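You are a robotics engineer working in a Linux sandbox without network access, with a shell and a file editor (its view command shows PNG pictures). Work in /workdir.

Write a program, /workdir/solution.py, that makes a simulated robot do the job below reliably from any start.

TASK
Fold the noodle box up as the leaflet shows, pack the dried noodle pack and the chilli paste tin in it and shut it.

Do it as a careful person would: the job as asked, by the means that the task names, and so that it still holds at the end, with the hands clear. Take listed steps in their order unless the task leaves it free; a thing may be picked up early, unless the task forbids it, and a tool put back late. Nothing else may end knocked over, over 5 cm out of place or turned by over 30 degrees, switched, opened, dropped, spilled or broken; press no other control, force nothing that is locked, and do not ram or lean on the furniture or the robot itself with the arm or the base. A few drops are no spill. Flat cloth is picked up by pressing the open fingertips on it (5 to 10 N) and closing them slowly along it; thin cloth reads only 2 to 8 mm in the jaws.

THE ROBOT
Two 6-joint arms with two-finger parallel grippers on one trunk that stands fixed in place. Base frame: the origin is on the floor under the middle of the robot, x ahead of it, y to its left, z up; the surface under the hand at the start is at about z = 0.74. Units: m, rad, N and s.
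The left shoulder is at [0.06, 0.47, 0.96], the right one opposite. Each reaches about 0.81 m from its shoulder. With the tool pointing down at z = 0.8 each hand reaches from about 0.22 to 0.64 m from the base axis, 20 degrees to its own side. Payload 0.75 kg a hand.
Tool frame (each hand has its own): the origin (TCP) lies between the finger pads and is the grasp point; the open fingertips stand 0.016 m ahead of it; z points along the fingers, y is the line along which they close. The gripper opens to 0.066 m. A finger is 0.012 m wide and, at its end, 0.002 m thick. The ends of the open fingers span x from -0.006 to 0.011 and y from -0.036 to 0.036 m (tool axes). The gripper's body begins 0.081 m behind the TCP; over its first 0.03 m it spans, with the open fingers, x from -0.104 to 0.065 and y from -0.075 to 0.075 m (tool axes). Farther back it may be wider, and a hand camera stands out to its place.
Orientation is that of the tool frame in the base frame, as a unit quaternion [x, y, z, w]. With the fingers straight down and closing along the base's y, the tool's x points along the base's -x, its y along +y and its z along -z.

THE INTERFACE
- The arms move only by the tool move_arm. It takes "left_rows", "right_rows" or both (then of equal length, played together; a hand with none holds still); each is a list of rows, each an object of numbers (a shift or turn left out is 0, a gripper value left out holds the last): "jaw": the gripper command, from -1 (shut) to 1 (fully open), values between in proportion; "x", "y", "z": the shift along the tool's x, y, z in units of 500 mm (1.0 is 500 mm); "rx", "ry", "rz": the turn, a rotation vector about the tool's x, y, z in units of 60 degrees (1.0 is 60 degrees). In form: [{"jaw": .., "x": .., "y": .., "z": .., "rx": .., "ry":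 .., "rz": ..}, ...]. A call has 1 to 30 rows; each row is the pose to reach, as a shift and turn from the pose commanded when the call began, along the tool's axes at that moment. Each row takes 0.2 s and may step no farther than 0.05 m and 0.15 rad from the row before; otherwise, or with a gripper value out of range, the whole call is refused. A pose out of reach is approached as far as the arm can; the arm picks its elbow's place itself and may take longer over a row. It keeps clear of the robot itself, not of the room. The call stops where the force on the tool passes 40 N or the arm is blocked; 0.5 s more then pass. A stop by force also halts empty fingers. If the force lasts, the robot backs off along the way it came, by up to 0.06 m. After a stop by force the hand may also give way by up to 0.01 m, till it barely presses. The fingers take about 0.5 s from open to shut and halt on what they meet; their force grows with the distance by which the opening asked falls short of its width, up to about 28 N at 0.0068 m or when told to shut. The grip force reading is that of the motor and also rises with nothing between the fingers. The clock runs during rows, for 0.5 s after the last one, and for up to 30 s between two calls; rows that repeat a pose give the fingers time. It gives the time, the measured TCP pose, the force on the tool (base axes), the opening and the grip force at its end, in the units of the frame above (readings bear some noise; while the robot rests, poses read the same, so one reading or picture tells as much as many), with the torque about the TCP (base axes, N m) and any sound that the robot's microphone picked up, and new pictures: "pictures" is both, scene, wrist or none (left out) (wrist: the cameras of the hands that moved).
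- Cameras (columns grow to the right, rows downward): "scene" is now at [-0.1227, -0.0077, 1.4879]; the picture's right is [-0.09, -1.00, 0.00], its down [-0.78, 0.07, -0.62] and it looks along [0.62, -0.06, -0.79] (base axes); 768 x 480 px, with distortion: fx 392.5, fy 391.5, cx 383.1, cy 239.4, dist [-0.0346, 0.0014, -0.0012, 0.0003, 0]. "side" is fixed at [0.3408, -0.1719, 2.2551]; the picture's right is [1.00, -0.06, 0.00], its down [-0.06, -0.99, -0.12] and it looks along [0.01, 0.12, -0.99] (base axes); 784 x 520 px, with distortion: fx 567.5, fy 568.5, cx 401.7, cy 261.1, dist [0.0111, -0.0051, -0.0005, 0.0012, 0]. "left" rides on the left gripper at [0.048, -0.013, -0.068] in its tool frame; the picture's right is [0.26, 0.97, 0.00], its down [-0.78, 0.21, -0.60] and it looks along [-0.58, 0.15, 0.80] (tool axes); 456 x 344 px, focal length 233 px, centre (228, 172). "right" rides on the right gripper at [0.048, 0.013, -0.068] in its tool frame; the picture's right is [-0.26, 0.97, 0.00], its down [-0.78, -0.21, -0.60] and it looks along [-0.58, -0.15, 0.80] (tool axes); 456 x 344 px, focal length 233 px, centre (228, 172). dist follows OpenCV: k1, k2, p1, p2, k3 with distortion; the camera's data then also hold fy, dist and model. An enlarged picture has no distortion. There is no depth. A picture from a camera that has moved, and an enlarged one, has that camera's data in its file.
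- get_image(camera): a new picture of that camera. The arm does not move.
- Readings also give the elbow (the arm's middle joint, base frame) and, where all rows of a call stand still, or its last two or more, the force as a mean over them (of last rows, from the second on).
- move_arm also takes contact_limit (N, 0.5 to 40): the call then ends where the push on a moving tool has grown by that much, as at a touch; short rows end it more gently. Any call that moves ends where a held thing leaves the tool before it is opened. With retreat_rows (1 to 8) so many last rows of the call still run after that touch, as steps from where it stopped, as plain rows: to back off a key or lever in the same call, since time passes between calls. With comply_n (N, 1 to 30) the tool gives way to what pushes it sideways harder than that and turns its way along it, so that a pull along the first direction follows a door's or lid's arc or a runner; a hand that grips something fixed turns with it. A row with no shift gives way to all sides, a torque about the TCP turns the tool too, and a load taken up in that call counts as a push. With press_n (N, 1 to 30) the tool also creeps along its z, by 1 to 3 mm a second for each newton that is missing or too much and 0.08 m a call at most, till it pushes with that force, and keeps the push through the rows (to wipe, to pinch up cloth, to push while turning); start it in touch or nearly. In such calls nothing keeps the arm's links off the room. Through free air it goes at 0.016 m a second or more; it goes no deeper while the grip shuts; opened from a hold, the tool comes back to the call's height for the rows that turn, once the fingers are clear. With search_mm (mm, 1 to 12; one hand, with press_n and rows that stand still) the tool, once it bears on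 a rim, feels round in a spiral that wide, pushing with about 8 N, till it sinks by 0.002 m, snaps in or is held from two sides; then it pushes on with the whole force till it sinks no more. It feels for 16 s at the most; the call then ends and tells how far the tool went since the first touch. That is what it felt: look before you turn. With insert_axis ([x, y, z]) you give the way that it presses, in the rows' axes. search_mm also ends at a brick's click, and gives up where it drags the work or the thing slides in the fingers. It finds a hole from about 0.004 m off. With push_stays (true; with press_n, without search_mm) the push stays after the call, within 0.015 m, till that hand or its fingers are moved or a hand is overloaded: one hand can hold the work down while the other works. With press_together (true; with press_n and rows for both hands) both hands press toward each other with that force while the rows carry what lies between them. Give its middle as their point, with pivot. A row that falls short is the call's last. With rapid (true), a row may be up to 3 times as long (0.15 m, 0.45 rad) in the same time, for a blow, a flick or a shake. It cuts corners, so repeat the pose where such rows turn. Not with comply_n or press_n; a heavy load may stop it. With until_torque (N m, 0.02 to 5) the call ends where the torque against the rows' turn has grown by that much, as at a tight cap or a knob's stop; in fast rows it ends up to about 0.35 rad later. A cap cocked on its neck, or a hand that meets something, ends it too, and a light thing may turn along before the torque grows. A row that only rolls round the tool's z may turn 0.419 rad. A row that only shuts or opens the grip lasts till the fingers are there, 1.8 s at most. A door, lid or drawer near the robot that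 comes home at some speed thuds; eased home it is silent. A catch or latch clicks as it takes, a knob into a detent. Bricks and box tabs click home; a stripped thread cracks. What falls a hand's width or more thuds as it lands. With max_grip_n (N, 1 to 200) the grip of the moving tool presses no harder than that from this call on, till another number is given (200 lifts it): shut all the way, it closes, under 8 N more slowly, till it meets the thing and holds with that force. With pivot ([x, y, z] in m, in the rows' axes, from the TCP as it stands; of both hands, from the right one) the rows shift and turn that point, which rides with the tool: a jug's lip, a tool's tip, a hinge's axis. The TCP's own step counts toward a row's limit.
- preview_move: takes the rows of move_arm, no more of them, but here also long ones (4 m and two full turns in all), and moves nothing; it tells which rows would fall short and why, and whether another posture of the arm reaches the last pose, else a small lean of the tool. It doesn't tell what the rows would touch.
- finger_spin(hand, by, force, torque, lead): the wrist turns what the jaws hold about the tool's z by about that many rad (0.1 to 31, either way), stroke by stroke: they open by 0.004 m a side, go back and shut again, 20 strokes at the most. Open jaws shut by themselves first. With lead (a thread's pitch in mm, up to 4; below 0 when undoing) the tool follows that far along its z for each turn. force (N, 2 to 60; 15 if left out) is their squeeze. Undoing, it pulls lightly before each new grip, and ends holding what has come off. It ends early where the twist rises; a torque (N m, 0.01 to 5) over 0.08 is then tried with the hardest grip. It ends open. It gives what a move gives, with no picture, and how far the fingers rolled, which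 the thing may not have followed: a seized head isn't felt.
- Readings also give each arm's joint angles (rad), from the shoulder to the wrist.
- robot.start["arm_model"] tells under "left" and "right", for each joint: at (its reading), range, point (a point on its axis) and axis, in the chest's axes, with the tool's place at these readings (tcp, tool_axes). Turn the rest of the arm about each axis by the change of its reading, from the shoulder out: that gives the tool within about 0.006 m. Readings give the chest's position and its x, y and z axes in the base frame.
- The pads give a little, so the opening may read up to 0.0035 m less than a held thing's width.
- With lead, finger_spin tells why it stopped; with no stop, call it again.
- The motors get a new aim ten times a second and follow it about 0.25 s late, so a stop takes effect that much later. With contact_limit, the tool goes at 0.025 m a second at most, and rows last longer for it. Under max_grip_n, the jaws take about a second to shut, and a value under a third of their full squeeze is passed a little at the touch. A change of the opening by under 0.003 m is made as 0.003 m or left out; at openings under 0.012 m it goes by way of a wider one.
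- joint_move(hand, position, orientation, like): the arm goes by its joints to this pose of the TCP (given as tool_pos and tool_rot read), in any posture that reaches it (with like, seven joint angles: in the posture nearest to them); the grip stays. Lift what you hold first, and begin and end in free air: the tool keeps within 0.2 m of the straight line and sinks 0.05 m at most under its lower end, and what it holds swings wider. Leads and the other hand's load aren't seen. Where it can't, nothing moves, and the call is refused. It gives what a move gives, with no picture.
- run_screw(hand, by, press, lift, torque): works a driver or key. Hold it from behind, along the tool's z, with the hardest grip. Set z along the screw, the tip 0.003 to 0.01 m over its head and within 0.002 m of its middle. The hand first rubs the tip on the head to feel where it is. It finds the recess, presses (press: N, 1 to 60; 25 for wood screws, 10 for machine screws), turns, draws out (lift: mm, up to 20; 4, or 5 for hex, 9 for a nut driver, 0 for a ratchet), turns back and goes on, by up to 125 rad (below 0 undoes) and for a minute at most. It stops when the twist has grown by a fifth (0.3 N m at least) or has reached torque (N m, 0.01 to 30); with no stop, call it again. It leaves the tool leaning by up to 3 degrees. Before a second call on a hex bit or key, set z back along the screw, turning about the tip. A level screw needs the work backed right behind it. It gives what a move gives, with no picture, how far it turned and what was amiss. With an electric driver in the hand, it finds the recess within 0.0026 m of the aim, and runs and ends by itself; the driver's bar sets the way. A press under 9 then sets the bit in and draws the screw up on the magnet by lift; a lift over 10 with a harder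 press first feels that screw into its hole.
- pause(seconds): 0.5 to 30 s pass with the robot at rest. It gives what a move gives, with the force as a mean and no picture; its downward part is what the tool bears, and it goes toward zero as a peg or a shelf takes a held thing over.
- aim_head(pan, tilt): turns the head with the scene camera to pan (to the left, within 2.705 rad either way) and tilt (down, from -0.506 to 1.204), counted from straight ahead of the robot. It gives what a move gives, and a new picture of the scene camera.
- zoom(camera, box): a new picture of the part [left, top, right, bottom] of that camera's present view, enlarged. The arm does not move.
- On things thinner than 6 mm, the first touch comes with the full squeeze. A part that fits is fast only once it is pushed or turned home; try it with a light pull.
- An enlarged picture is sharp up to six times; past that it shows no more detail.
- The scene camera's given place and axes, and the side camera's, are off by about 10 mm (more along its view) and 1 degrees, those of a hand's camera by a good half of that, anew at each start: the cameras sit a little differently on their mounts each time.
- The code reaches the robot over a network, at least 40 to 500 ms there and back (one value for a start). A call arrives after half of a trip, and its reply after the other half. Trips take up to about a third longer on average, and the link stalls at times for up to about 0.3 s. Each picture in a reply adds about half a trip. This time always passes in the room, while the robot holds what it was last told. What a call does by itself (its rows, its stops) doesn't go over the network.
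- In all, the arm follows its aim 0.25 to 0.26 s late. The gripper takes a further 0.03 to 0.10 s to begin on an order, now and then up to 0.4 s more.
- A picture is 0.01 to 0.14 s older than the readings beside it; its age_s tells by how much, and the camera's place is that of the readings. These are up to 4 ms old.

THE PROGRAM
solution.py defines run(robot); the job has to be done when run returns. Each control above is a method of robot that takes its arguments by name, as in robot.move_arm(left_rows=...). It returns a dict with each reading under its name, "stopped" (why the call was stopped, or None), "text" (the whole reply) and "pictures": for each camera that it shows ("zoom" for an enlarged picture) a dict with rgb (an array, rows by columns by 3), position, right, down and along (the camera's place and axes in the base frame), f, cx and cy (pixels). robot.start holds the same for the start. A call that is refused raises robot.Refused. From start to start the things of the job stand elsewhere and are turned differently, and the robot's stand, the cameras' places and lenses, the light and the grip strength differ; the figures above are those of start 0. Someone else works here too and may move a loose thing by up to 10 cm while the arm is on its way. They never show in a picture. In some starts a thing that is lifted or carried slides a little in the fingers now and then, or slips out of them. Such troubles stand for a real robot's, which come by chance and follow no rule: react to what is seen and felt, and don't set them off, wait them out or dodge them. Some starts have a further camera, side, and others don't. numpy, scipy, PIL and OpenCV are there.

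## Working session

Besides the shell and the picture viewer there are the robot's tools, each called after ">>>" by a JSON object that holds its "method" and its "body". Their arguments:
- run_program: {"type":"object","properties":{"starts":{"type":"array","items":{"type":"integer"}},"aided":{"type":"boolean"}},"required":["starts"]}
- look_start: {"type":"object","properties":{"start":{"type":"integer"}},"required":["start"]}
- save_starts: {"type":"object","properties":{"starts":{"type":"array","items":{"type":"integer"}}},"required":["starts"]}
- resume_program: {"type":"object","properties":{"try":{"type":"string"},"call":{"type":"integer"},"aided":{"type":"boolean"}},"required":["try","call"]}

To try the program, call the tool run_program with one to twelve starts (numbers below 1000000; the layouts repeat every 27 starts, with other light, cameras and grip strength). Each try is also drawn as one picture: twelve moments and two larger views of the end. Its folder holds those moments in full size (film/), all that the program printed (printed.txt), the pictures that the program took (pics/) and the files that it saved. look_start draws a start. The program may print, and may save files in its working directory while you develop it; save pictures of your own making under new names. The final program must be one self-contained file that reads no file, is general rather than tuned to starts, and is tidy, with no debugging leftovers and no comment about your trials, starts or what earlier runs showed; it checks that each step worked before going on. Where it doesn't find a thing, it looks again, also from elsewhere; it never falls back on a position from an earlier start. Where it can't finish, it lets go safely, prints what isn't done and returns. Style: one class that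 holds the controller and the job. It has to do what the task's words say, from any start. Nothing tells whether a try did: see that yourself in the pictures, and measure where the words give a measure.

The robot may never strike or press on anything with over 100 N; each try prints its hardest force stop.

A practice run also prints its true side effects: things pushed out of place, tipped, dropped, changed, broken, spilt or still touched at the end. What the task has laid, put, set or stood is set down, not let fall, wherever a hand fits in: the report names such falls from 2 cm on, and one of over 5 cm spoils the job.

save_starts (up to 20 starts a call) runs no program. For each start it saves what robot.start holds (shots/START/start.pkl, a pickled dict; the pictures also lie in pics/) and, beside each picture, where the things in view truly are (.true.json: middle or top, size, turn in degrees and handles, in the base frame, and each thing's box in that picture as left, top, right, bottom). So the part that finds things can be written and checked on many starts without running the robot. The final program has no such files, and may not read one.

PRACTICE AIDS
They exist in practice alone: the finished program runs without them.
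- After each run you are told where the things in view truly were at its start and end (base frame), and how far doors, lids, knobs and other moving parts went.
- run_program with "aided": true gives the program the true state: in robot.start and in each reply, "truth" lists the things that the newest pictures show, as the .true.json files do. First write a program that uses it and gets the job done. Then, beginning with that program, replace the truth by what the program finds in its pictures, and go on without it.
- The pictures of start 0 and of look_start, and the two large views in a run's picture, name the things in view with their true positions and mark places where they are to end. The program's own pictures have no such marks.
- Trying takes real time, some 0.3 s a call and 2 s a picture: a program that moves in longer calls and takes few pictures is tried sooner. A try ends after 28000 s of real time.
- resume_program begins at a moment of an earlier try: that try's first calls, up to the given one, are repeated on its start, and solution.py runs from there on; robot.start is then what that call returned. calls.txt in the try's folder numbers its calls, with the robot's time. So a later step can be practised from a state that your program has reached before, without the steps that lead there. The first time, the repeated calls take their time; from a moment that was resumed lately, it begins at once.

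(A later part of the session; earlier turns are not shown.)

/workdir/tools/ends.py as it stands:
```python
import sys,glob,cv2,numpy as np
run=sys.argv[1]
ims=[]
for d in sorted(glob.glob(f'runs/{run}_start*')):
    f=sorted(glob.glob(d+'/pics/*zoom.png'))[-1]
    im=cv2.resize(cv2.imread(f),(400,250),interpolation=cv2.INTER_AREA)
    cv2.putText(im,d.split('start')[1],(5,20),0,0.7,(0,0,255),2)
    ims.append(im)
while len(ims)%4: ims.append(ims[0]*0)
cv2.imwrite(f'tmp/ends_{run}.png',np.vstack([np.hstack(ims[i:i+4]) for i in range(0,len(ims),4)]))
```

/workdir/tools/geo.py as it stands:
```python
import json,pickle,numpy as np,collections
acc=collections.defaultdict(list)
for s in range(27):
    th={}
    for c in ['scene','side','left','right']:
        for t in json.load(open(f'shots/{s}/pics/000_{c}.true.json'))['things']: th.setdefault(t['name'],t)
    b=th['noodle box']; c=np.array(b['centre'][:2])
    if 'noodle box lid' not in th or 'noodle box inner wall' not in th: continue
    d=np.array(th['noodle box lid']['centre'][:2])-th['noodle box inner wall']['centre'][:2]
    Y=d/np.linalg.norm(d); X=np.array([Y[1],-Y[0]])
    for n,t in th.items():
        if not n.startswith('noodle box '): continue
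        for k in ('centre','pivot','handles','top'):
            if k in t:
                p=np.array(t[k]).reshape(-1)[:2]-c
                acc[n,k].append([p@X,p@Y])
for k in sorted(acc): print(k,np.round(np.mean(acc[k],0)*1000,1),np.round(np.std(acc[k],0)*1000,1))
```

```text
truly, at the start (base frame, m): noodle box middle [0.447, 0.017, 0.741], turned -170.0 degrees; dried noodle pack middle [0.453, 0.313, 0.749], turned -78.0 degrees; noodle box inside top [0.448, 0.015, 0.742], turned -170.0 degrees; chilli paste tin middle [0.535, -0.357, 0.748], turned 83.0 degrees; noodle box right front ear middle [0.313, 0.082, 0.741], turned to -0.0 degrees (shut 90.0, open 0.0); noodle box right back ear middle [0.333, -0.078, 0.741], turned to 0.0 degrees (shut 90.0, open 0.0); noodle box wall top middle [0.426, 0.143, 0.741], turned to -0.0 degrees (shut 90.0, open 0.0); noodle box inner wall middle [0.42, 0.177, 0.741], turned to -0.0 degrees (shut 90.0, open 0.0); noodle box front wall middle [0.432, 0.108, 0.741], turned to -0.0 degrees (shut 90.0, open 0.0); noodle box right side middle [0.327, -0.003, 0.741], turned to 0.0 degrees (shut 90.0, open 0.0); noodle box back wall middle [0.463, -0.075, 0.741], turned to -0.0 degrees (shut 90.0, open 0.0); noodle box lid middle [0.478, -0.164, 0.741], turned to 0.0 degrees (shut 90.0, open 0.0); noodle box lid tongue middle [0.49, -0.234, 0.741], turned to 0.0 degrees (shut 90.0, open 0.0); noodle box left front ear middle [0.552, 0.123, 0.741], turned to -0.0 degrees (shut 90.0, open 0.0); noodle box left side middle [0.568, 0.038, 0.741], turned to 0.0 degrees (shut 90.0, open 0.0); noodle box left back ear middle [0.587, -0.035, 0.741], turned to 0.0 degrees (shut 90.0, open 0.0)
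truly, at the end (base frame, m): noodle box middle [0.411, 0.021, 0.741], turned 179.0 degrees; dried noodle pack middle [0.411, -0.011, 0.751], turned 179.0 degrees; noodle box inside top [0.411, 0.019, 0.742], turned 179.0 degrees; chilli paste tin middle [0.389, 0.048, 0.75], turned 127.0 degrees; noodle box wall top middle [0.413, 0.079, 0.803], turned to 90.8 degrees (shut 90.0, open 0.0); noodle box lid tongue middle [0.413, 0.079, 0.793], turned to 81.6 degrees (shut 90.0, open 0.0); noodle box right front ear middle [0.349, 0.081, 0.772], turned to 90.6 degrees (shut 90.0, open 0.0); noodle box front wall middle [0.413, 0.083, 0.772], turned to 89.2 degrees (shut 90.0, open 0.0); noodle box inner wall middle [0.413, 0.076, 0.772], turned to 90.4 degrees (shut 90.0, open 0.0); noodle box left front ear middle [0.477, 0.078, 0.772], turned to 90.4 degrees (shut 90.0, open 0.0)
truly, parts that move: noodle box right front ear turns from 90 (shut) to 0 (open) degrees: -0 at the start, -10.9 to 149.8 on the way, 90.6 at the end; noodle box right back ear turns from 90 (shut) to 0 (open) degrees: 0 at the start, -0.1 to 144.5 on the way, 89.9 at the end; noodle box wall top turns from 90 (shut) to 0 (open) degrees: -0 at the start, -0 to 101.9 on the way, 90.8 at the end; noodle box inner wall turns from 90 (shut) to 0 (open) degrees: -0 at the start, -0 to 96.5 on the way, 90.4 at the end; noodle box front wall turns from 90 (shut) to 0 (open) degrees: -0 at the start, -0.1 to 90.4 on the way, 89.2 at the end; noodle box right side turns from 90 (shut) to 0 (open) degrees: 0 at the start, 0 to 146.4 on the way, 89.1 at the end; noodle box back wall turns from 90 (shut) to 0 (open) degrees: -0 at the start, -0.6 to 90.5 on the way, 90.3 at the end; noodle box lid turns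 from 90 (shut) to 0 (open) degrees: 0 at the start, -0.1 to 89.9 on the way, 89.9 at the end
The box is folded, packed and shut.

start 235: the program ran to its end; ended at 785 s after 335 calls; force stops 0; side effects: none; picture: runs/083_start235/film.png
truly, at the start (base frame, m): noodle box middle [0.406, 0.007, 0.741], turned 165.0 degrees; dried noodle pack middle [0.49, 0.358, 0.749], turned 123.0 degrees; noodle box inside top [0.405, 0.004, 0.742], turned 165.0 degrees; chilli paste tin middle [0.467, -0.406, 0.748], turned -108.0 degrees; noodle box lid middle [0.359, -0.171, 0.741], turned to 0.0 degrees (shut 90.0, open 0.0); noodle box lid tongue middle [0.34, -0.239, 0.741], turned to 0.0 degrees (shut 90.0, open 0.0); noodle box back wall middle [0.382, -0.083, 0.741], turned to -0.0 degrees (shut 90.0, open 0.0); noodle box left back ear middle [0.511, -0.099, 0.741], turned to 0.0 degrees (shut 90.0, open 0.0); noodle box right back ear middle [0.262, -0.032, 0.741], turned to 0.0 degrees (shut 90.0, open 0.0); noodle box right front ear middle [0.311, 0.122, 0.741], turned to -0.0 degrees (shut 90.0, open 0.0); noodle box left side middle [0.524, -0.025, 0.741], turned to 0.0 degrees (shut 90.0, open 0.0); noodle box right side middle [0.288, 0.039, 0.741], turned to 0.0 degrees (shut 90.0, open 0.0); noodle box front wall middle [0.43, 0.096, 0.741], turned to -0.0 degrees (shut 90.0, open 0.0); noodle box wall top middle [0.439, 0.13, 0.741], turned to -0.0 degrees (shut 90.0, open 0.0); noodle box inner wall middle [0.448, 0.163, 0.741], turned to -0.0 degrees (shut 90.0, open 0.0); noodle box left front ear middle [0.546, 0.059, 0.741], turned to -0.0 degrees (shut 90.0, open 0.0)
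truly, at the end (base frame, m): noodle box middle [0.405, 0.019, 0.741], turned 178.0 degrees; dried noodle pack middle [0.405, -0.014, 0.751], turned -2.0 degrees; noodle box inside top [0.404, 0.016, 0.742], turned 178.0 degrees; chilli paste tin middle [0.383, 0.045, 0.75], turned 146.0 degrees; noodle box wall top middle [0.407, 0.077, 0.803], turned to 90.7 degrees (shut 90.0, open 0.0); noodle box lid tongue middle [0.407, 0.076, 0.793], turned to 81.7 degrees (shut 90.0, open 0.0); noodle box right front ear middle [0.343, 0.079, 0.772], turned to 90.8 degrees (shut 90.0, open 0.0); noodle box front wall middle [0.407, 0.08, 0.772], turned to 89.1 degrees (shut 90.0, open 0.0); noodle box inner wall middle [0.406, 0.073, 0.772], turned to 90.5 degrees (shut 90.0, open 0.0); noodle box left front ear middle [0.471, 0.075, 0.772], turned to 90.1 degrees (shut 90.0, open 0.0); noodle box right back ear middle [0.327, -0.038, 0.779], turned to 90.0 degrees (shut 90.0, open 0.0)
truly, parts that move: noodle box lid turns from 90 (shut) to 0 (open) degrees: 0 at the start, -0.1 to 89.8 on the way, 89.8 at the end; noodle box lid tongue turns from 90 (shut) to 0 (open) degrees: 0 at the start, 0 to 115.6 on the way, 81.7 at the end; noodle box back wall turns from 90 (shut) to 0 (open) degrees: -0 at the start, -0.6 to 90.5 on the way, 90.4 at the end; noodle box left back ear turns from 90 (shut) to 0 (open) degrees: 0 at the start, 0 to 150.9 on the way, 90 at the end; noodle box right back ear turns from 90 (shut) to 0 (open) degrees: 0 at the start, -1.1 to 146.7 on the way, 90 at the end; noodle box right front ear turns from 90 (shut) to 0 (open) degrees: -0 at the start, -8.6 to 149 on the way, 90.8 at the end; noodle box left side turns from 90 (shut) to 0 (open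) degrees: 0 at the start, 0 to 148.2 on the way, 89.1 at the end; noodle box right side turns from 90 (shut) to 0 (open) degrees: 0 at the start, 0 to 145.2 on the way, 89.1 at the end
The box is folded, packed and shut.

start 236: the program ran to its end; ended at 915 s after 367 calls; force stops 0; side effects: none; picture: runs/083_start236/film.png
truly, at the start (base frame, m): noodle box middle [0.443, 0.11, 0.741], turned 158.0 degrees; dried noodle pack middle [0.518, 0.465, 0.749], turned 162.0 degrees; noodle box inside top [0.442, 0.108, 0.742], turned 158.0 degrees; chilli paste tin middle [0.445, -0.302, 0.748], turned -138.0 degrees; noodle box right front ear middle [0.362, 0.236, 0.741], turned to -0.0 degrees (shut 90.0, open 0.0); noodle box lid middle [0.374, -0.061, 0.741], turned to 0.0 degrees (shut 90.0, open 0.0); noodle box lid tongue middle [0.348, -0.126, 0.741], turned to 0.0 degrees (shut 90.0, open 0.0); noodle box wall top middle [0.491, 0.228, 0.741], turned to -0.0 degrees (shut 90.0, open 0.0); noodle box inner wall middle [0.504, 0.26, 0.741], turned to -0.0 degrees (shut 90.0, open 0.0); noodle box front wall middle [0.478, 0.196, 0.741], turned to -0.0 degrees (shut 90.0, open 0.0); noodle box right side middle [0.33, 0.156, 0.741], turned to 0.0 degrees (shut 90.0, open 0.0); noodle box back wall middle [0.408, 0.023, 0.741], turned to -0.0 degrees (shut 90.0, open 0.0); noodle box right back ear middle [0.295, 0.089, 0.741], turned to 0.0 degrees (shut 90.0, open 0.0); noodle box left back ear middle [0.535, -0.007, 0.741], turned to 0.0 degrees (shut 90.0, open 0.0); noodle box left front ear middle [0.588, 0.145, 0.741], turned to -0.0 degrees (shut 90.0, open 0.0); noodle box left side middle [0.556, 0.065, 0.741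], turned to 0.0 degrees (shut 90.0, open 0.0)
truly, at the end (base frame, m): noodle box middle [0.414, 0.023, 0.741], turned 179.0 degrees; dried noodle pack middle [0.414, -0.009, 0.751], turned -1.0 degrees; noodle box inside top [0.414, 0.02, 0.742], turned 179.0 degrees; chilli paste tin middle [0.391, 0.048, 0.75], turned 98.0 degrees; noodle box wall top middle [0.415, 0.081, 0.803], turned to 89.3 degrees (shut 90.0, open 0.0); noodle box lid tongue middle [0.415, 0.081, 0.793], turned to 81.8 degrees (shut 90.0, open 0.0); noodle box right front ear middle [0.35, 0.082, 0.772], turned to 90.6 degrees (shut 90.0, open 0.0); noodle box front wall middle [0.415, 0.085, 0.772], turned to 89.2 degrees (shut 90.0, open 0.0); noodle box inner wall middle [0.414, 0.077, 0.773], turned to 91.9 degrees (shut 90.0, open 0.0); noodle box left front ear middle [0.479, 0.081, 0.772], turned to 90.6 degrees (shut 90.0, open 0.0)
truly, parts that move: noodle box right front ear turns from 90 (shut) to 0 (open) degrees: -0 at the start, -8.2 to 149.1 on the way, 90.6 at the end; noodle box lid turns from 90 (shut) to 0 (open) degrees: 0 at the start, -0.1 to 89.7 on the way, 89.7 at the end; noodle box lid tongue turns from 90 (shut) to 0 (open) degrees: 0 at the start, 0 to 115.5 on the way, 81.8 at the end; noodle box wall top turns from 90 (shut) to 0 (open) degrees: -0 at the start, -0 to 102.3 on the way, 89.3 at the end; noodle box inner wall turns from 90 (shut) to 0 (open) degrees: -0 at the start, -0 to 100.5 on the way, 91.9 at the end; noodle box front wall turns from 90 (shut) to 0 (open) degrees: -0 at the start, -0.1 to 90.4 on the way, 89.2 at the end; noodle box right side turns from 90 (shut) to 0 (open) degrees: 0 at the start, 0 to 145 on the way, 88.9 at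 the end; noodle box back wall turns from 90 (shut) to 0 (open) degrees: -0 at the start, -0.7 to 90.5 on the way, 90.4 at the end
While packing the tin: a move ended early: stopped in row 10 (right hand): the held thing left the tool; the commanded pose is now the measured one
The box is folded, packed and shut.

start 237: the program ran to its end; ended at 877 s after 345 calls; force stops 0; side effects: none; picture: runs/083_start237/film.png
truly, at the start (base frame, m): noodle box middle [0.478, 0.015, 0.741], turned 175.0 degrees; dried noodle pack middle [0.516, 0.361, 0.749], turned -13.0 degrees; noodle box inside top [0.477, 0.012, 0.742], turned 175.0 degrees; chilli paste tin middle [0.478, -0.355, 0.748], turned -119.0 degrees; noodle box right front ear middle [0.364, 0.112, 0.741], turned to -0.0 degrees (shut 90.0, open 0.0); noodle box right side middle [0.356, 0.027, 0.741], turned to 0.0 degrees (shut 90.0, open 0.0); noodle box right back ear middle [0.342, -0.047, 0.741], turned to 0.0 degrees (shut 90.0, open 0.0); noodle box front wall middle [0.486, 0.107, 0.741], turned to -0.0 degrees (shut 90.0, open 0.0); noodle box lid middle [0.46, -0.168, 0.741], turned to 0.0 degrees (shut 90.0, open 0.0); noodle box wall top middle [0.489, 0.142, 0.741], turned to -0.0 degrees (shut 90.0, open 0.0); noodle box inner wall middle [0.493, 0.176, 0.741], turned to -0.0 degrees (shut 90.0, open 0.0); noodle box lid tongue middle [0.454, -0.239, 0.741], turned to 0.0 degrees (shut 90.0, open 0.0); noodle box back wall middle [0.469, -0.078, 0.741], turned to -0.0 degrees (shut 90.0, open 0.0); noodle box left front ear middle [0.607, 0.09, 0.741], turned to -0.0 degrees (shut 90.0, open 0.0); noodle box left side middle [0.599, 0.004, 0.741], turned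 to 0.0 degrees (shut 90.0, open 0.0); noodle box left back ear middle [0.599, -0.071, 0.741], turned to 0.0 degrees (shut 90.0, open 0.0)
truly, at the end (base frame, m): noodle box middle [0.418, 0.022, 0.741], turned 180.0 degrees; dried noodle pack middle [0.417, -0.01, 0.751], turned 179.0 degrees; noodle box inside top [0.418, 0.019, 0.742], turned 180.0 degrees; chilli paste tin middle [0.393, 0.048, 0.75], turned 135.0 degrees; noodle box wall top middle [0.418, 0.08, 0.803], turned to 91.1 degrees (shut 90.0, open 0.0); noodle box lid tongue middle [0.418, 0.08, 0.793], turned to 81.6 degrees (shut 90.0, open 0.0); noodle box right front ear middle [0.354, 0.081, 0.772], turned to 90.3 degrees (shut 90.0, open 0.0); noodle box front wall middle [0.418, 0.084, 0.772], turned to 89.1 degrees (shut 90.0, open 0.0); noodle box inner wall middle [0.418, 0.076, 0.772], turned to 90.1 degrees (shut 90.0, open 0.0); noodle box left front ear middle [0.482, 0.081, 0.772], turned to 89.6 degrees (shut 90.0, open 0.0)
truly, parts that move: noodle box right front ear turns from 90 (shut) to 0 (open) degrees: -0 at the start, -8.3 to 149.7 on the way, 90.3 at the end; noodle box right side turns from 90 (shut) to 0 (open) degrees: 0 at the start, 0 to 145.1 on the way, 89.1 at the end; noodle box right back ear turns from 90 (shut) to 0 (open) degrees: 0 at the start, -0.2 to 148.4 on the way, 89.9 at the end; noodle box front wall turns from 90 (shut) to 0 (open) degrees: -0 at the start, -0.3 to 90.4 on the way, 89.1 at the end; noodle box lid turns from 90 (shut) to 0 (open) degrees: 0 at the start, -0.1 to 89.8 on the way, 89.8 at the end; noodle box wall top turns from 90 (shut) to 0 (open) degrees: -0 at the start, -0 to 101.9 on the way, 91.1 at the end; noodle box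 inner wall turns from 90 (shut) to 0 (open) degrees: -0 at the start, -0.1 to 96 on the way, 90.1 at the end; noodle box lid tongue turns from 90 (shut) to 0 (open) degrees: 0 at the start, 0 to 114.9 on the way, 81.6 at the end
The box is folded, packed and shut.

start 238: the program ran to its end; ended at 921 s after 355 calls; force stops 0; side effects: none; picture: runs/083_start238/film.png
truly, at the start (base frame, m): noodle box middle [0.35, 0.145, 0.741], turned -28.0 degrees; dried noodle pack middle [0.299, 0.369, 0.749], turned -98.0 degrees; noodle box inside top [0.352, 0.148, 0.742], turned -28.0 degrees; chilli paste tin middle [0.358, -0.347, 0.748], turned -77.0 degrees; noodle box lid middle [0.437, 0.308, 0.741], turned to 0.0 degrees (shut 90.0, open 0.0); noodle box inner wall middle [0.274, 0.003, 0.741], turned to -0.0 degrees (shut 90.0, open 0.0); noodle box back wall middle [0.394, 0.228, 0.741], turned to -0.0 degrees (shut 90.0, open 0.0); noodle box right front ear middle [0.417, 0.012, 0.741], turned to -0.0 degrees (shut 90.0, open 0.0); noodle box wall top middle [0.29, 0.033, 0.741], turned to -0.0 degrees (shut 90.0, open 0.0); noodle box lid tongue middle [0.47, 0.37, 0.741], turned to 0.0 degrees (shut 90.0, open 0.0); noodle box front wall middle [0.307, 0.064, 0.741], turned to -0.0 degrees (shut 90.0, open 0.0); noodle box left back ear middle [0.272, 0.272, 0.741], turned to 0.0 degrees (shut 90.0, open 0.0); noodle box right back ear middle [0.499, 0.151, 0.741], turned to 0.0 degrees (shut 90.0, open 0.0); noodle box right side middle [0.458, 0.088, 0.741], turned to 0.0 degrees (shut 90.0, open 0.0); noodle box left side middle [0.243, 0.203, 0.741], turned to 0.0 degrees (shut 90.0, open 0.0); noodle box left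 front ear middle [0.202, 0.127, 0.741], turned to -0.0 degrees (shut 90.0, open 0.0)
truly, at the end (base frame, m): noodle box middle [0.417, -0.02, 0.741], turned 2.0 degrees; dried noodle pack middle [0.413, 0.013, 0.751], turned -178.0 degrees; noodle box inside top [0.416, -0.017, 0.742], turned 2.0 degrees; chilli paste tin middle [0.393, -0.047, 0.75], turned -14.0 degrees; noodle box wall top middle [0.418, -0.078, 0.803], turned to 89.2 degrees (shut 90.0, open 0.0); noodle box lid tongue middle [0.418, -0.078, 0.793], turned to 81.8 degrees (shut 90.0, open 0.0); noodle box left front ear middle [0.354, -0.08, 0.772], turned to 91.4 degrees (shut 90.0, open 0.0); noodle box front wall middle [0.418, -0.082, 0.772], turned to 89.1 degrees (shut 90.0, open 0.0); noodle box inner wall middle [0.418, -0.074, 0.773], turned to 92.1 degrees (shut 90.0, open 0.0); noodle box left back ear middle [0.339, 0.036, 0.779], turned to 91.5 degrees (shut 90.0, open 0.0); noodle box right front ear middle [0.482, -0.076, 0.772], turned to 91.2 degrees (shut 90.0, open 0.0)
truly, parts that move: noodle box lid turns from 90 (shut) to 0 (open) degrees: 0 at the start, -0.1 to 89.7 on the way, 89.7 at the end; noodle box inner wall turns from 90 (shut) to 0 (open) degrees: -0 at the start, -0 to 99.4 on the way, 92.1 at the end; noodle box back wall turns from 90 (shut) to 0 (open) degrees: -0 at the start, -0.6 to 90.6 on the way, 90.4 at the end; noodle box right front ear turns from 90 (shut) to 0 (open) degrees: -0 at the start, -13.6 to 149.1 on the way, 91.2 at the end; noodle box wall top turns from 90 (shut) to 0 (open) degrees: -0 at the start, -0.3 to 102.1 on the way, 89.2 at the end; noodle box lid tongue turns from 90 (shut) to 0 (open) degrees: 0 at the start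, 0 to 115.5 on the way, 81.8 at the end; noodle box front wall turns from 90 (shut) to 0 (open) degrees: -0 at the start, -0.3 to 90.4 on the way, 89.1 at the end; noodle box left back ear turns from 90 (shut) to 0 (open) degrees: 0 at the start, -0.8 to 147.9 on the way, 91.5 at the end
The box is folded, packed and shut.

start 239: the program ran to its end; ended at 916 s after 391 calls; force stops 0; side effects: none; picture: runs/083_start239/film.png
truly, at the start (base frame, m): noodle box middle [0.397, 0.004, 0.741], turned 155.0 degrees; dried noodle pack middle [0.367, 0.331, 0.749], turned 38.0 degrees; noodle box inside top [0.395, 0.002, 0.742], turned 155.0 degrees; chilli paste tin middle [0.418, -0.346, 0.748], turned 53.0 degrees; noodle box right front ear middle [0.323, 0.134, 0.741], turned to -0.0 degrees (shut 90.0, open 0.0); noodle box wall top middle [0.451, 0.119, 0.741], turned to -0.0 degrees (shut 90.0, open 0.0); noodle box inner wall middle [0.466, 0.151, 0.741], turned to -0.0 degrees (shut 90.0, open 0.0); noodle box front wall middle [0.436, 0.088, 0.741], turned to -0.0 degrees (shut 90.0, open 0.0); noodle box lid middle [0.318, -0.162, 0.741], turned to 0.0 degrees (shut 90.0, open 0.0); noodle box back wall middle [0.357, -0.08, 0.741], turned to -0.0 degrees (shut 90.0, open 0.0); noodle box right side middle [0.286, 0.056, 0.741], turned to 0.0 degrees (shut 90.0, open 0.0); noodle box lid tongue middle [0.288, -0.226, 0.741], turned to 0.0 degrees (shut 90.0, open 0.0); noodle box right back ear middle [0.248, -0.009, 0.741], turned to 0.0 degrees (shut 90.0, open 0.0); noodle box left back ear middle [0.481, -0.119, 0.741], turned to 0.0 degrees (shut 90.0, open 0.0); noodle box left front ear middle [0.543, 0.03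, 0.741], turned to -0.0 degrees (shut 90.0, open 0.0); noodle box left side middle [0.507, -0.048, 0.741], turned to 0.0 degrees (shut 90.0, open 0.0)
truly, at the end (base frame, m): noodle box middle [0.406, 0.022, 0.741], turned 179.0 degrees; dried noodle pack middle [0.406, -0.01, 0.751], turned 178.0 degrees; noodle box inside top [0.406, 0.02, 0.742], turned 179.0 degrees; chilli paste tin middle [0.384, 0.048, 0.75], turned -68.0 degrees; noodle box wall top middle [0.408, 0.08, 0.803], turned to 90.3 degrees (shut 90.0, open 0.0); noodle box lid tongue middle [0.408, 0.08, 0.793], turned to 81.7 degrees (shut 90.0, open 0.0); noodle box right front ear middle [0.344, 0.083, 0.772], turned to 89.7 degrees (shut 90.0, open 0.0); noodle box front wall middle [0.408, 0.084, 0.772], turned to 89.1 degrees (shut 90.0, open 0.0); noodle box inner wall middle [0.407, 0.077, 0.772], turned to 91.0 degrees (shut 90.0, open 0.0); noodle box left front ear middle [0.472, 0.08, 0.772], turned to 89.6 degrees (shut 90.0, open 0.0)
truly, parts that move: noodle box right front ear turns from 90 (shut) to 0 (open) degrees: -0 at the start, -8.6 to 149.6 on the way, 89.7 at the end; noodle box wall top turns from 90 (shut) to 0 (open) degrees: -0 at the start, -0 to 102.1 on the way, 90.3 at the end; noodle box inner wall turns from 90 (shut) to 0 (open) degrees: -0 at the start, -0.1 to 99.1 on the way, 91 at the end; noodle box front wall turns from 90 (shut) to 0 (open) degrees: -0 at the start, -0.1 to 90.5 on the way, 89.1 at the end; noodle box lid turns from 90 (shut) to 0 (open) degrees: 0 at the start, -0.1 to 89.8 on the way, 89.8 at the end; noodle box back wall turns from 90 (shut) to 0 (open) degrees: -0 at the start, -0.7 to 90.4 on the way, 90.4 at the end; noodle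 box right side turns from 90 (shut) to 0 (open) degrees: 0 at the start, 0 to 145.2 on the way, 89.1 at the end; noodle box lid tongue turns from 90 (shut) to 0 (open) degrees: 0 at the start, 0 to 115.9 on the way, 81.7 at the end
While packing the tin: the chilli paste tin is not where it was seen
The box is folded, packed and shut.
```

```bash
cd /workdir && python3 tools/ends.py 083 && python3 - <<'E'
import cv2
im=cv2.imread('tmp/ends_083.png'); cv2.imwrite('tmp/ends_083s.png',cv2.resize(im,None,fx=0.75,fy=0.75,interpolation=cv2.INTER_AREA))
E
for r in 082_start220 083_start227 083_start239 082_start224 083_start236; do echo $r; ls runs/$r/pics/*.png | sed 's/.*\///; s/.png//' | tail -32 | head -26 | tr '\n' ' '; echo; done; cmp solution.py dev/solution_082.py && echo same; python3 -m pyflakes solution.py 2>&1 | head; grep -n -i "open(\|pickle\|truth\|start [0-9]" solution.py | head
```

```text
082_start220
353_scene 355_zoom 360_zoom 361_scene 362_zoom 364_left 366_left 369_left 374_left 378_zoom 379_scene 380_scene 381_scene 382_scene 383_zoom 385_right 388_right 394_zoom 395_scene 396_scene 397_scene 398_zoom 400_right 403_right 408_right 412_zoom 
083_start227
341_zoom 345_scene 347_zoom 352_zoom 353_scene 354_zoom 356_left 359_left 364_left 368_zoom 370_scene 371_scene 372_scene 373_scene 374_zoom 376_right 379_right 385_zoom 386_scene 387_scene 388_scene 389_zoom 391_right 394_right 399_right 403_zoom 
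083_start239
359_scene 361_zoom 366_zoom 367_scene 368_zoom 370_left 372_left 375_left 380_left 384_zoom 385_scene 386_scene 387_scene 388_scene 389_zoom 391_right 394_right 400_zoom 401_scene 402_scene 403_scene 404_zoom 406_right 409_right 414_right 418_zoom 
082_start224
343_scene 345_zoom 350_zoom 351_scene 352_zoom 354_left 356_left 359_left 368_zoom 369_scene 370_scene 371_zoom 373_left 375_left 378_left 382_left 386_zoom 387_scene 388_scene 389_scene 390_scene 391_zoom 393_right 396_right 401_right 405_zoom 
083_start236
333_scene 335_zoom 340_zoom 341_scene 342_zoom 344_left 346_left 349_left 354_left 359_zoom 360_scene 361_scene 362_scene 363_scene 364_zoom 366_right 369_right 378_zoom 379_scene 380_scene 381_scene 382_zoom 384_right 387_right 392_right 396_zoom 
same
python3.13: No module named pyflakes
```

View /workdir/tmp/ends_083s.png

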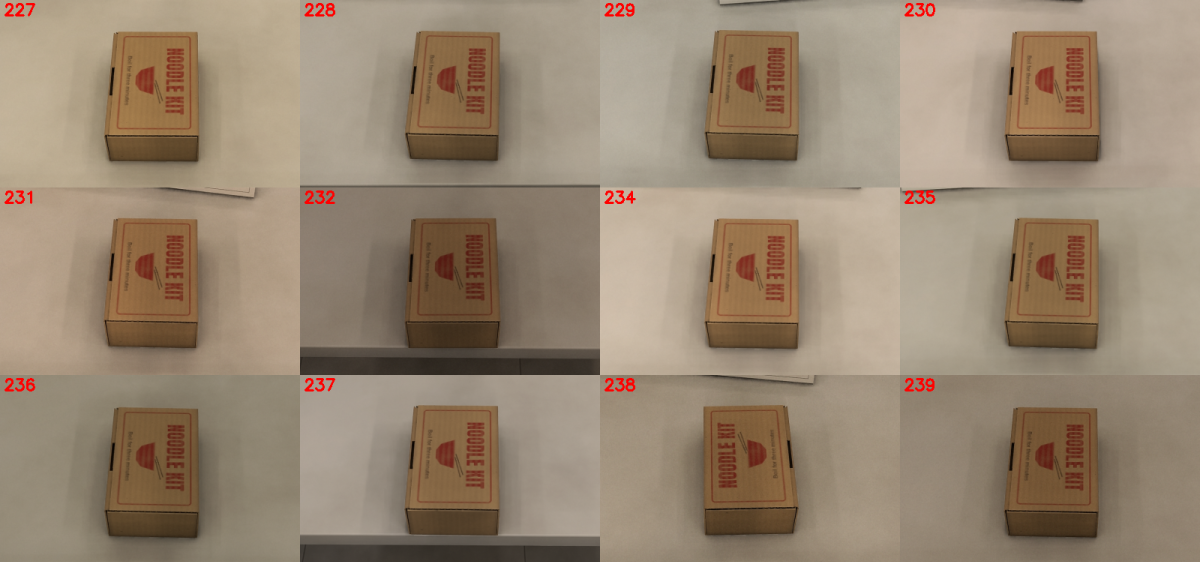

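```bash
cd /workdir && python3 - <<'E'
import cv2,numpy as np
rows=[]
for r,ns in (('082_start220',(385,388,400,403)),('083_start227',(376,379,391,394)),('083_start239',(391,394,406,409))):
    row=[]
    for n in ns:
        im=cv2.resize(cv2.imread(f'runs/{r}/pics/{n}_right.png'),(320,241),interpolation=cv2.INTER_AREA)
        cv2.putText(im,f'{r[-3:]} {n}',(4,18),0,0.6,(0,0,255),2); row.append(im)
    rows.append(np.hstack(row))
cv2.imwrite('tmp/m.png',np.vstack(rows))
E
grep -n "def spot_item" -A42 src/b_view.py
```

```text
169:def spot_item(view, item, z, area):
170-    """Finds the item's coloured patch on a level plane; returns its (x, y, turn), or None."""
171-    step = max(MM, (area[1] - area[0]) / 300)
172-    colours, places = plan_of(view, z, step, area)
173-    tint, light = colours @ item.tint * (colours[..., :2].max(-1) > 0.9 * colours[..., 2]), colours.sum(-1) + 20
174-    vivid = cv2.morphologyEx(np.uint8(tint > light), cv2.MORPH_OPEN, np.ones((3, 3)))
175-    pale = tint > 0.4 * np.maximum(light, 1.8 * GREY)                  # grain on dark things is no pale colour
176-    glare = cv2.getStructuringElement(cv2.MORPH_ELLIPSE, (2 * int(GLARE / 2 / step) + 1,) * 2)
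177-    mask = cv2.morphologyEx(vivid | cv2.dilate(vivid, glare, iterations=2) * pale, cv2.MORPH_CLOSE, glare)
178-    found = []
179-    for contour in cv2.findContours(mask, cv2.RETR_EXTERNAL, cv2.CHAIN_APPROX_NONE)[0]:
180-        points = places[contour[:, 0, 1], contour[:, 0, 0], :2] / MM
181-        middle, sides, turn = cv2.minAreaRect(points.astype(np.float32))
182-        turn, sides = turn + 90 * (sides[1] > sides[0]), np.sort(sides)[::-1] + step / MM
183-        ratio = sides / item.patch[:2]
184-        filled = cv2.contourArea(cv2.convexHull(contour)) * (step / MM) ** 2 / sides.prod()
185-        if ratio.min() > 0.35 and ratio.max() < 1.6 and filled > 0.45:
186-            found.append((np.abs(np.log(ratio)).sum(), middle[0] * MM, middle[1] * MM, turn * DEG * (item is PACK)))
187-    return np.array(min(found)[1:]) if found else None
```

View /workdir/tmp/m.png

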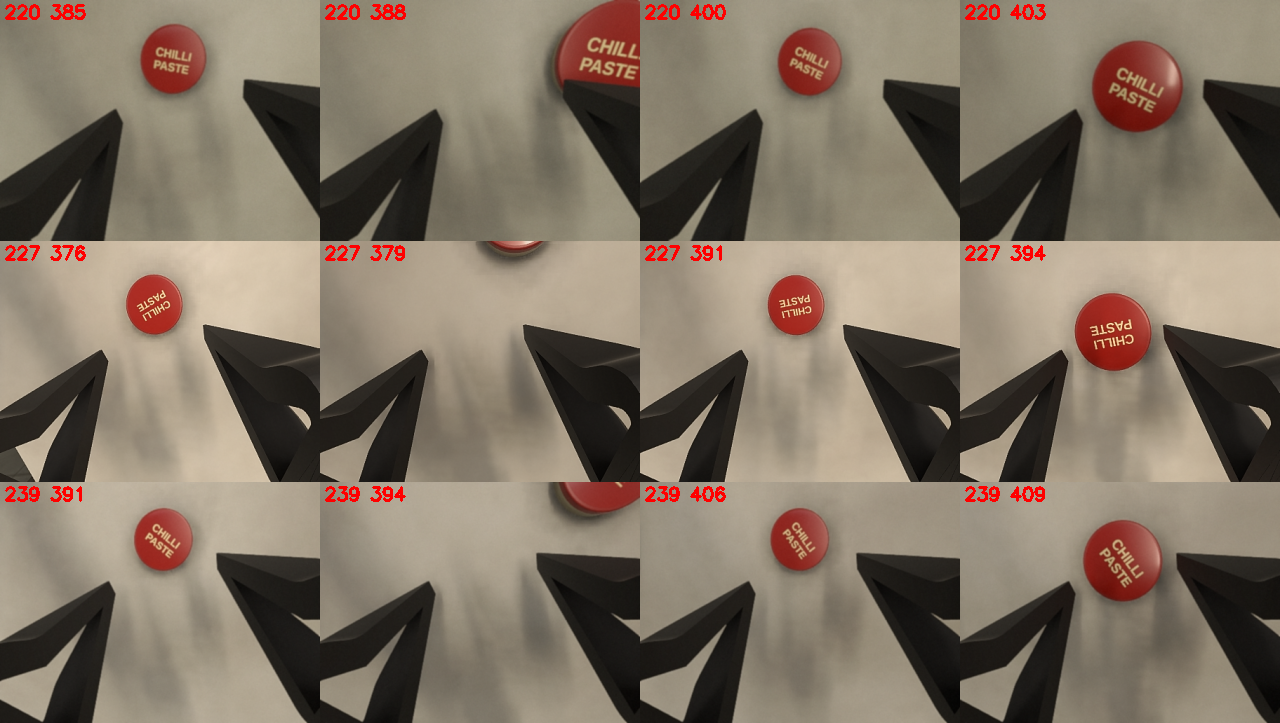

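>>> {"method": "run_program", "body": {"starts": [240,241,242]}}

```text
start 240: the program ran to its end; ended at 858 s after 353 calls; force stops 0; side effects: none; picture: runs/084_start240/film.png
truly, at the start (base frame, m): noodle box middle [0.428, -0.071, 0.741], turned 169.0 degrees; dried noodle pack middle [0.372, 0.369, 0.749], turned -28.0 degrees; noodle box inside top [0.427, -0.074, 0.742], turned 169.0 degrees; chilli paste tin middle [0.507, -0.313, 0.748], turned 72.0 degrees; noodle box inner wall middle [0.459, 0.087, 0.741], turned to -0.0 degrees (shut 90.0, open 0.0); noodle box wall top middle [0.452, 0.054, 0.741], turned to -0.0 degrees (shut 90.0, open 0.0); noodle box right front ear middle [0.325, 0.037, 0.741], turned to -0.0 degrees (shut 90.0, open 0.0); noodle box front wall middle [0.446, 0.019, 0.741], turned to -0.0 degrees (shut 90.0, open 0.0); noodle box right back ear middle [0.287, -0.12, 0.741], turned to 0.0 degrees (shut 90.0, open 0.0); noodle box right side middle [0.308, -0.048, 0.741], turned to 0.0 degrees (shut 90.0, open 0.0); noodle box back wall middle [0.41, -0.163, 0.741], turned to -0.0 degrees (shut 90.0, open 0.0); noodle box lid middle [0.393, -0.252, 0.741], turned to 0.0 degrees (shut 90.0, open 0.0); noodle box left front ear middle [0.564, -0.01, 0.741], turned to -0.0 degrees (shut 90.0, open 0.0); noodle box lid tongue middle [0.379, -0.321, 0.741], turned to 0.0 degrees (shut 90.0, open 0.0); noodle box left back ear middle [0.54, -0.17, 0.741], turned to 0.0 degrees (shut 90.0, open 0.0); noodle box left side middle [0.548, -0.095, 0.741], turned to 0.0 degrees (shut 90.0, open 0.0)
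truly, at the end (base frame, m): noodle box middle [0.406, 0.016, 0.741], turned 178.0 degrees; dried noodle pack middle [0.406, -0.013, 0.751], turned 177.0 degrees; chilli paste tin middle [0.382, 0.042, 0.75], turned -35.0 degrees; noodle box wall top middle [0.408, 0.074, 0.803], turned to 90.9 degrees (shut 90.0, open 0.0); noodle box lid tongue middle [0.408, 0.074, 0.793], turned to 81.6 degrees (shut 90.0, open 0.0); noodle box right front ear middle [0.344, 0.076, 0.772], turned to 90.8 degrees (shut 90.0, open 0.0); noodle box front wall middle [0.408, 0.078, 0.772], turned to 89.2 degrees (shut 90.0, open 0.0); noodle box inner wall middle [0.408, 0.07, 0.772], turned to 90.2 degrees (shut 90.0, open 0.0); noodle box right back ear middle [0.329, -0.04, 0.779], turned to 89.9 degrees (shut 90.0, open 0.0)
truly, parts that move: noodle box inner wall turns from 90 (shut) to 0 (open) degrees: -0 at the start, -0 to 94.5 on the way, 90.2 at the end; noodle box wall top turns from 90 (shut) to 0 (open) degrees: -0 at the start, -0.4 to 101.7 on the way, 90.9 at the end; noodle box right front ear turns from 90 (shut) to 0 (open) degrees: -0 at the start, -10.2 to 149 on the way, 90.8 at the end; noodle box front wall turns from 90 (shut) to 0 (open) degrees: -0 at the start, -0.1 to 90.4 on the way, 89.2 at the end; noodle box right back ear turns from 90 (shut) to 0 (open) degrees: 0 at the start, 0 to 143.3 on the way, 89.9 at the end; noodle box right side turns from 90 (shut) to 0 (open) degrees: 0 at the start, 0 to 146 on the way, 89.1 at the end; noodle box back wall turns from 90 (shut) to 0 (open) degrees: -0 at the start, -0.6 to 90.5 on the way, 90.3 at the end; noodle box lid turns from 90 (shut) to 0 (open) degrees: 0 at the start, -0.1 to 89.9 on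 the way, 89.9 at the end
The box is folded, packed and shut.

start 241: the program ran to its end; ended at 886 s after 355 calls; force stops 1, the hardest at 40 N; side effects: none; picture: runs/084_start241/film.png
truly, at the start (base frame, m): noodle box middle [0.381, 0.05, 0.741], turned -159.0 degrees; dried noodle pack middle [0.229, 0.396, 0.749], turned -84.0 degrees; noodle box inside top [0.382, 0.048, 0.742], turned -159.0 degrees; chilli paste tin middle [0.366, -0.386, 0.748], turned -46.0 degrees; noodle box right back ear middle [0.288, -0.066, 0.741], turned to 0.0 degrees (shut 90.0, open 0.0); noodle box back wall middle [0.415, -0.037, 0.741], turned to -0.0 degrees (shut 90.0, open 0.0); noodle box lid middle [0.448, -0.121, 0.741], turned to 0.0 degrees (shut 90.0, open 0.0); noodle box right side middle [0.267, 0.006, 0.741], turned to 0.0 degrees (shut 90.0, open 0.0); noodle box lid tongue middle [0.473, -0.187, 0.741], turned to 0.0 degrees (shut 90.0, open 0.0); noodle box wall top middle [0.335, 0.169, 0.741], turned to -0.0 degrees (shut 90.0, open 0.0); noodle box front wall middle [0.347, 0.136, 0.741], turned to -0.0 degrees (shut 90.0, open 0.0); noodle box right front ear middle [0.236, 0.087, 0.741], turned to -0.0 degrees (shut 90.0, open 0.0); noodle box inner wall middle [0.322, 0.201, 0.741], turned to -0.0 degrees (shut 90.0, open 0.0); noodle box left back ear middle [0.528, 0.027, 0.741], turned to 0.0 degrees (shut 90.0, open 0.0); noodle box left side middle [0.495, 0.095, 0.741], turned to 0.0 degrees (shut 90.0, open 0.0); noodle box left front ear middle [0.463, 0.175, 0.741], turned to -0.0 degrees (shut 90.0, open 0.0)
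truly, at the end (base frame, m): noodle box middle [0.406, 0.022, 0.741], turned 179.0 degrees; dried noodle pack middle [0.408, -0.01, 0.751], turned 179.0 degrees; noodle box inside top [0.406, 0.019, 0.742], turned 179.0 degrees; chilli paste tin middle [0.382, 0.047, 0.75], turned -152.0 degrees; noodle box wall top middle [0.407, 0.08, 0.803], turned to 90.1 degrees (shut 90.0, open 0.0); noodle box lid tongue middle [0.407, 0.08, 0.793], turned to 81.7 degrees (shut 90.0, open 0.0); noodle box right front ear middle [0.343, 0.081, 0.772], turned to 90.9 degrees (shut 90.0, open 0.0); noodle box front wall middle [0.407, 0.084, 0.772], turned to 89.2 degrees (shut 90.0, open 0.0); noodle box inner wall middle [0.407, 0.076, 0.772], turned to 91.1 degrees (shut 90.0, open 0.0); noodle box left front ear middle [0.471, 0.079, 0.772], turned to 90.9 degrees (shut 90.0, open 0.0)
truly, parts that move: noodle box right back ear turns from 90 (shut) to 0 (open) degrees: 0 at the start, -0.1 to 143.2 on the way, 89.9 at the end; noodle box back wall turns from 90 (shut) to 0 (open) degrees: -0 at the start, -0.6 to 90.4 on the way, 90.4 at the end; noodle box lid turns from 90 (shut) to 0 (open) degrees: 0 at the start, -0.1 to 89.8 on the way, 89.8 at the end; noodle box right side turns from 90 (shut) to 0 (open) degrees: 0 at the start, 0 to 145.4 on the way, 89 at the end; noodle box lid tongue turns from 90 (shut) to 0 (open) degrees: 0 at the start, 0 to 115.5 on the way, 81.7 at the end; noodle box wall top turns from 90 (shut) to 0 (open) degrees: -0 at the start, -0 to 102.1 on the way, 90.1 at the end; noodle box front wall turns from 90 (shut) to 0 (open) degrees: -0 at the start, -0.1 to 90.4 on the way, 89.2 at the end; noodle box right front ear turns from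 90 (shut) to 0 (open) degrees: -0 at the start, -8.8 to 148.8 on the way, 90.9 at the end
While packing the noodles: a move ended early: stopped in row 19 (left hand): the force on the tool passed its limit at 40 N (the readings are from after the stop); the commanded pose is now the measured one
The box is folded, packed and shut.

start 242: the program ran to its end; ended at 823 s after 356 calls; force stops 0; side effects: none; picture: runs/084_start242/film.png
truly, at the start (base frame, m): noodle box middle [0.449, 0.093, 0.741], turned -3.0 degrees; dried noodle pack middle [0.44, 0.448, 0.749], turned 81.0 degrees; noodle box inside top [0.449, 0.096, 0.742], turned -3.0 degrees; chilli paste tin middle [0.441, -0.31, 0.748], turned -152.0 degrees; noodle box inner wall middle [0.44, -0.068, 0.741], turned to -0.0 degrees (shut 90.0, open 0.0); noodle box left front ear middle [0.323, 0.015, 0.741], turned to -0.0 degrees (shut 90.0, open 0.0); noodle box wall top middle [0.442, -0.034, 0.741], turned to -0.0 degrees (shut 90.0, open 0.0); noodle box front wall middle [0.444, 0.001, 0.741], turned to -0.0 degrees (shut 90.0, open 0.0); noodle box left back ear middle [0.325, 0.176, 0.741], turned to 0.0 degrees (shut 90.0, open 0.0); noodle box left side middle [0.327, 0.101, 0.741], turned to 0.0 degrees (shut 90.0, open 0.0); noodle box back wall middle [0.455, 0.187, 0.741], turned to -0.0 degrees (shut 90.0, open 0.0); noodle box lid middle [0.46, 0.277, 0.741], turned to 0.0 degrees (shut 90.0, open 0.0); noodle box right front ear middle [0.566, 0.0, 0.741], turned to -0.0 degrees (shut 90.0, open 0.0); noodle box lid tongue middle [0.464, 0.348, 0.741], turned to 0.0 degrees (shut 90.0, open 0.0); noodle box right side middle [0.571, 0.086, 0.741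], turned to 0.0 degrees (shut 90.0, open 0.0); noodle box right back ear middle [0.582, 0.161, 0.741], turned to 0.0 degrees (shut 90.0, open 0.0)
truly, at the end (base frame, m): noodle box middle [0.411, -0.021, 0.741], turned 2.0 degrees; dried noodle pack middle [0.404, 0.01, 0.751], turned 1.0 degrees; noodle box inside top [0.411, -0.019, 0.742], turned 2.0 degrees; chilli paste tin middle [0.387, -0.049, 0.75], turned -95.0 degrees; noodle box wall top middle [0.413, -0.079, 0.803], turned to 90.4 degrees (shut 90.0, open 0.0); noodle box lid tongue middle [0.413, -0.079, 0.793], turned to 81.7 degrees (shut 90.0, open 0.0); noodle box left front ear middle [0.349, -0.082, 0.772], turned to 90.3 degrees (shut 90.0, open 0.0); noodle box front wall middle [0.413, -0.083, 0.772], turned to 89.1 degrees (shut 90.0, open 0.0); noodle box inner wall middle [0.413, -0.076, 0.772], turned to 90.8 degrees (shut 90.0, open 0.0); noodle box right front ear middle [0.477, -0.078, 0.772], turned to 90.3 degrees (shut 90.0, open 0.0)
truly, parts that move: noodle box inner wall turns from 90 (shut) to 0 (open) degrees: -0 at the start, -0 to 96.8 on the way, 90.8 at the end; noodle box left front ear turns from 90 (shut) to 0 (open) degrees: -0 at the start, -8.6 to 149 on the way, 90.3 at the end; noodle box wall top turns from 90 (shut) to 0 (open) degrees: -0 at the start, -0.3 to 102 on the way, 90.4 at the end; noodle box front wall turns from 90 (shut) to 0 (open) degrees: -0 at the start, -0.1 to 90.4 on the way, 89.1 at the end; noodle box left back ear turns from 90 (shut) to 0 (open) degrees: 0 at the start, 0 to 145.4 on the way, 90 at the end; noodle box left side turns from 90 (shut) to 0 (open) degrees: 0 at the start, 0 to 145.3 on the way, 89.1 at the end;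 noodle box back wall turns from 90 (shut) to 0 (open) degrees: -0 at the start, -0.7 to 90.6 on the way, 90.4 at the end; noodle box lid turns from 90 (shut) to 0 (open) degrees: 0 at the start, -0.1 to 89.8 on the way, 89.8 at the end
The box is folded, packed and shut.
```

```bash
cd /workdir && grep -n "" runs/084_start241/calls.txt | sed -n '272,312p' | cut -d: -f2 | tr '\n' ';'; echo; ls runs/084_start241/pics/*.png | sed 's/.*\///; s/.png//' | tail -34 | head -22 | tr '\n' ' '; python3 tools/dry.py 25 | grep -v "lift_near\|fold_\|shut:"; grep -n "def plate" -B12 -A8 dev/geo.py | cut -c1-220 | tail -30
```

```text
272 680.1 s move_arm;273 684.4 s move_arm;274 691.2 s pause;275 694.1 s move_arm;276 696.5 s move_arm;277 696.8 s zoom;278 699.6 s move_arm;279 702.0 s move_arm;280 705.6 s move_arm;281 705.8 s get_image;282 709.6 s move_arm;283 709.9 s zoom;284 713.6 s move_arm;285 717.1 s move_arm;286 719.7 s move_arm;287 723.0 s move_arm;288 723.3 s zoom;289 724.9 s get_image;290 729.7 s move_arm;291 731.1 s move_arm;292 733.7 s move_arm;293 735.8 s move_arm;294 737.3 s joint_move;295 738.2 s joint_move;296 738.5 s zoom;297 740.2 s get_image;298 740.6 s get_image;299 747.5 s move_arm;300 749.8 s move_arm;301 751.8 s move_arm;302 752.1 s get_image;303 752.6 s zoom;304 758.7 s move_arm;305 759.0 s get_image;306 760.9 s move_arm;307 762.7 s move_arm;308 762.9 s get_image;309 765.0 s move_arm;310 768.2 s move_arm;311 773.8 s move_arm;312 774.1 s get_image;
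255_zoom 281_zoom 297_zoom 302_zoom 315_zoom 324_zoom 329_scene 331_zoom 336_zoom 337_scene 344_zoom 345_scene 346_scene 350_scene 351_zoom 353_left 356_left 360_left 364_zoom 365_scene 366_scene 367_scene == layout 25
   draw
   carry dried noodle pack left rim 65.0 lean 16 [ 0.41 -0.01  6.28]
   carry chilli paste tin right rim 65.0 lean 20 [0.39 0.05 7.85]
The box is folded, packed and shut.
calls 187 time 648.3
24-    return P+[(p,w,fore) for p in FORE]
25-def sd(A,pts):
26-    p,o,R=A; l=(pts-o)@R; return (l@p.eq[:,:3].T+p.eq[:,3]).max(1).min()
27-def gap(As,Bs):
28-    best=(0.2,'','')
29-    for A in As:
30-        for B in Bs:
31-            if np.linalg.norm(A[1]+A[2]@A[0].c-B[1]-B[2]@B[0].c)-A[0].r-B[0].r>best[0]: continue
32-            d=min(sd(A,B[0].p@B[2].T+B[1]),sd(B,A[0].p@A[2].T+A[1]))
33-            if d<best[0]: best=(d,A[0].name,B[0].name)
34-    return best
35-def low(As): return min(((A[0].v@A[2].T+A[1])[:,2].min()-TABLE_Z,A[0].name) for A in As if A[0].name!='finger')
36:def plate(As): return min((sd((PLATE,np.zeros(3),np.eye(3)),A[0].p@A[2].T+A[1]),A[0].name) for A in As)
37-def frames(ang):
38-    T={}
39-    for n,(par,pt,ax,_) in PANELS.items():
40-        if par is None: T[n]=(np.eye(3),np.zeros(3)); continue
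41-        R=rot(ax,ang.get(n,0)*DEG); c=np.array([*pt,1.0]); Rp,tp=T[par]; T[n]=(Rp@R,Rp@(c-R@c)+tp)
42-    return T
43-PP={n:Part(n,[(x,y,z) for x,y in v[3] for z in (0,2)]) for n,v in PANELS.items()}
44-def boxparts(box,ang):
```

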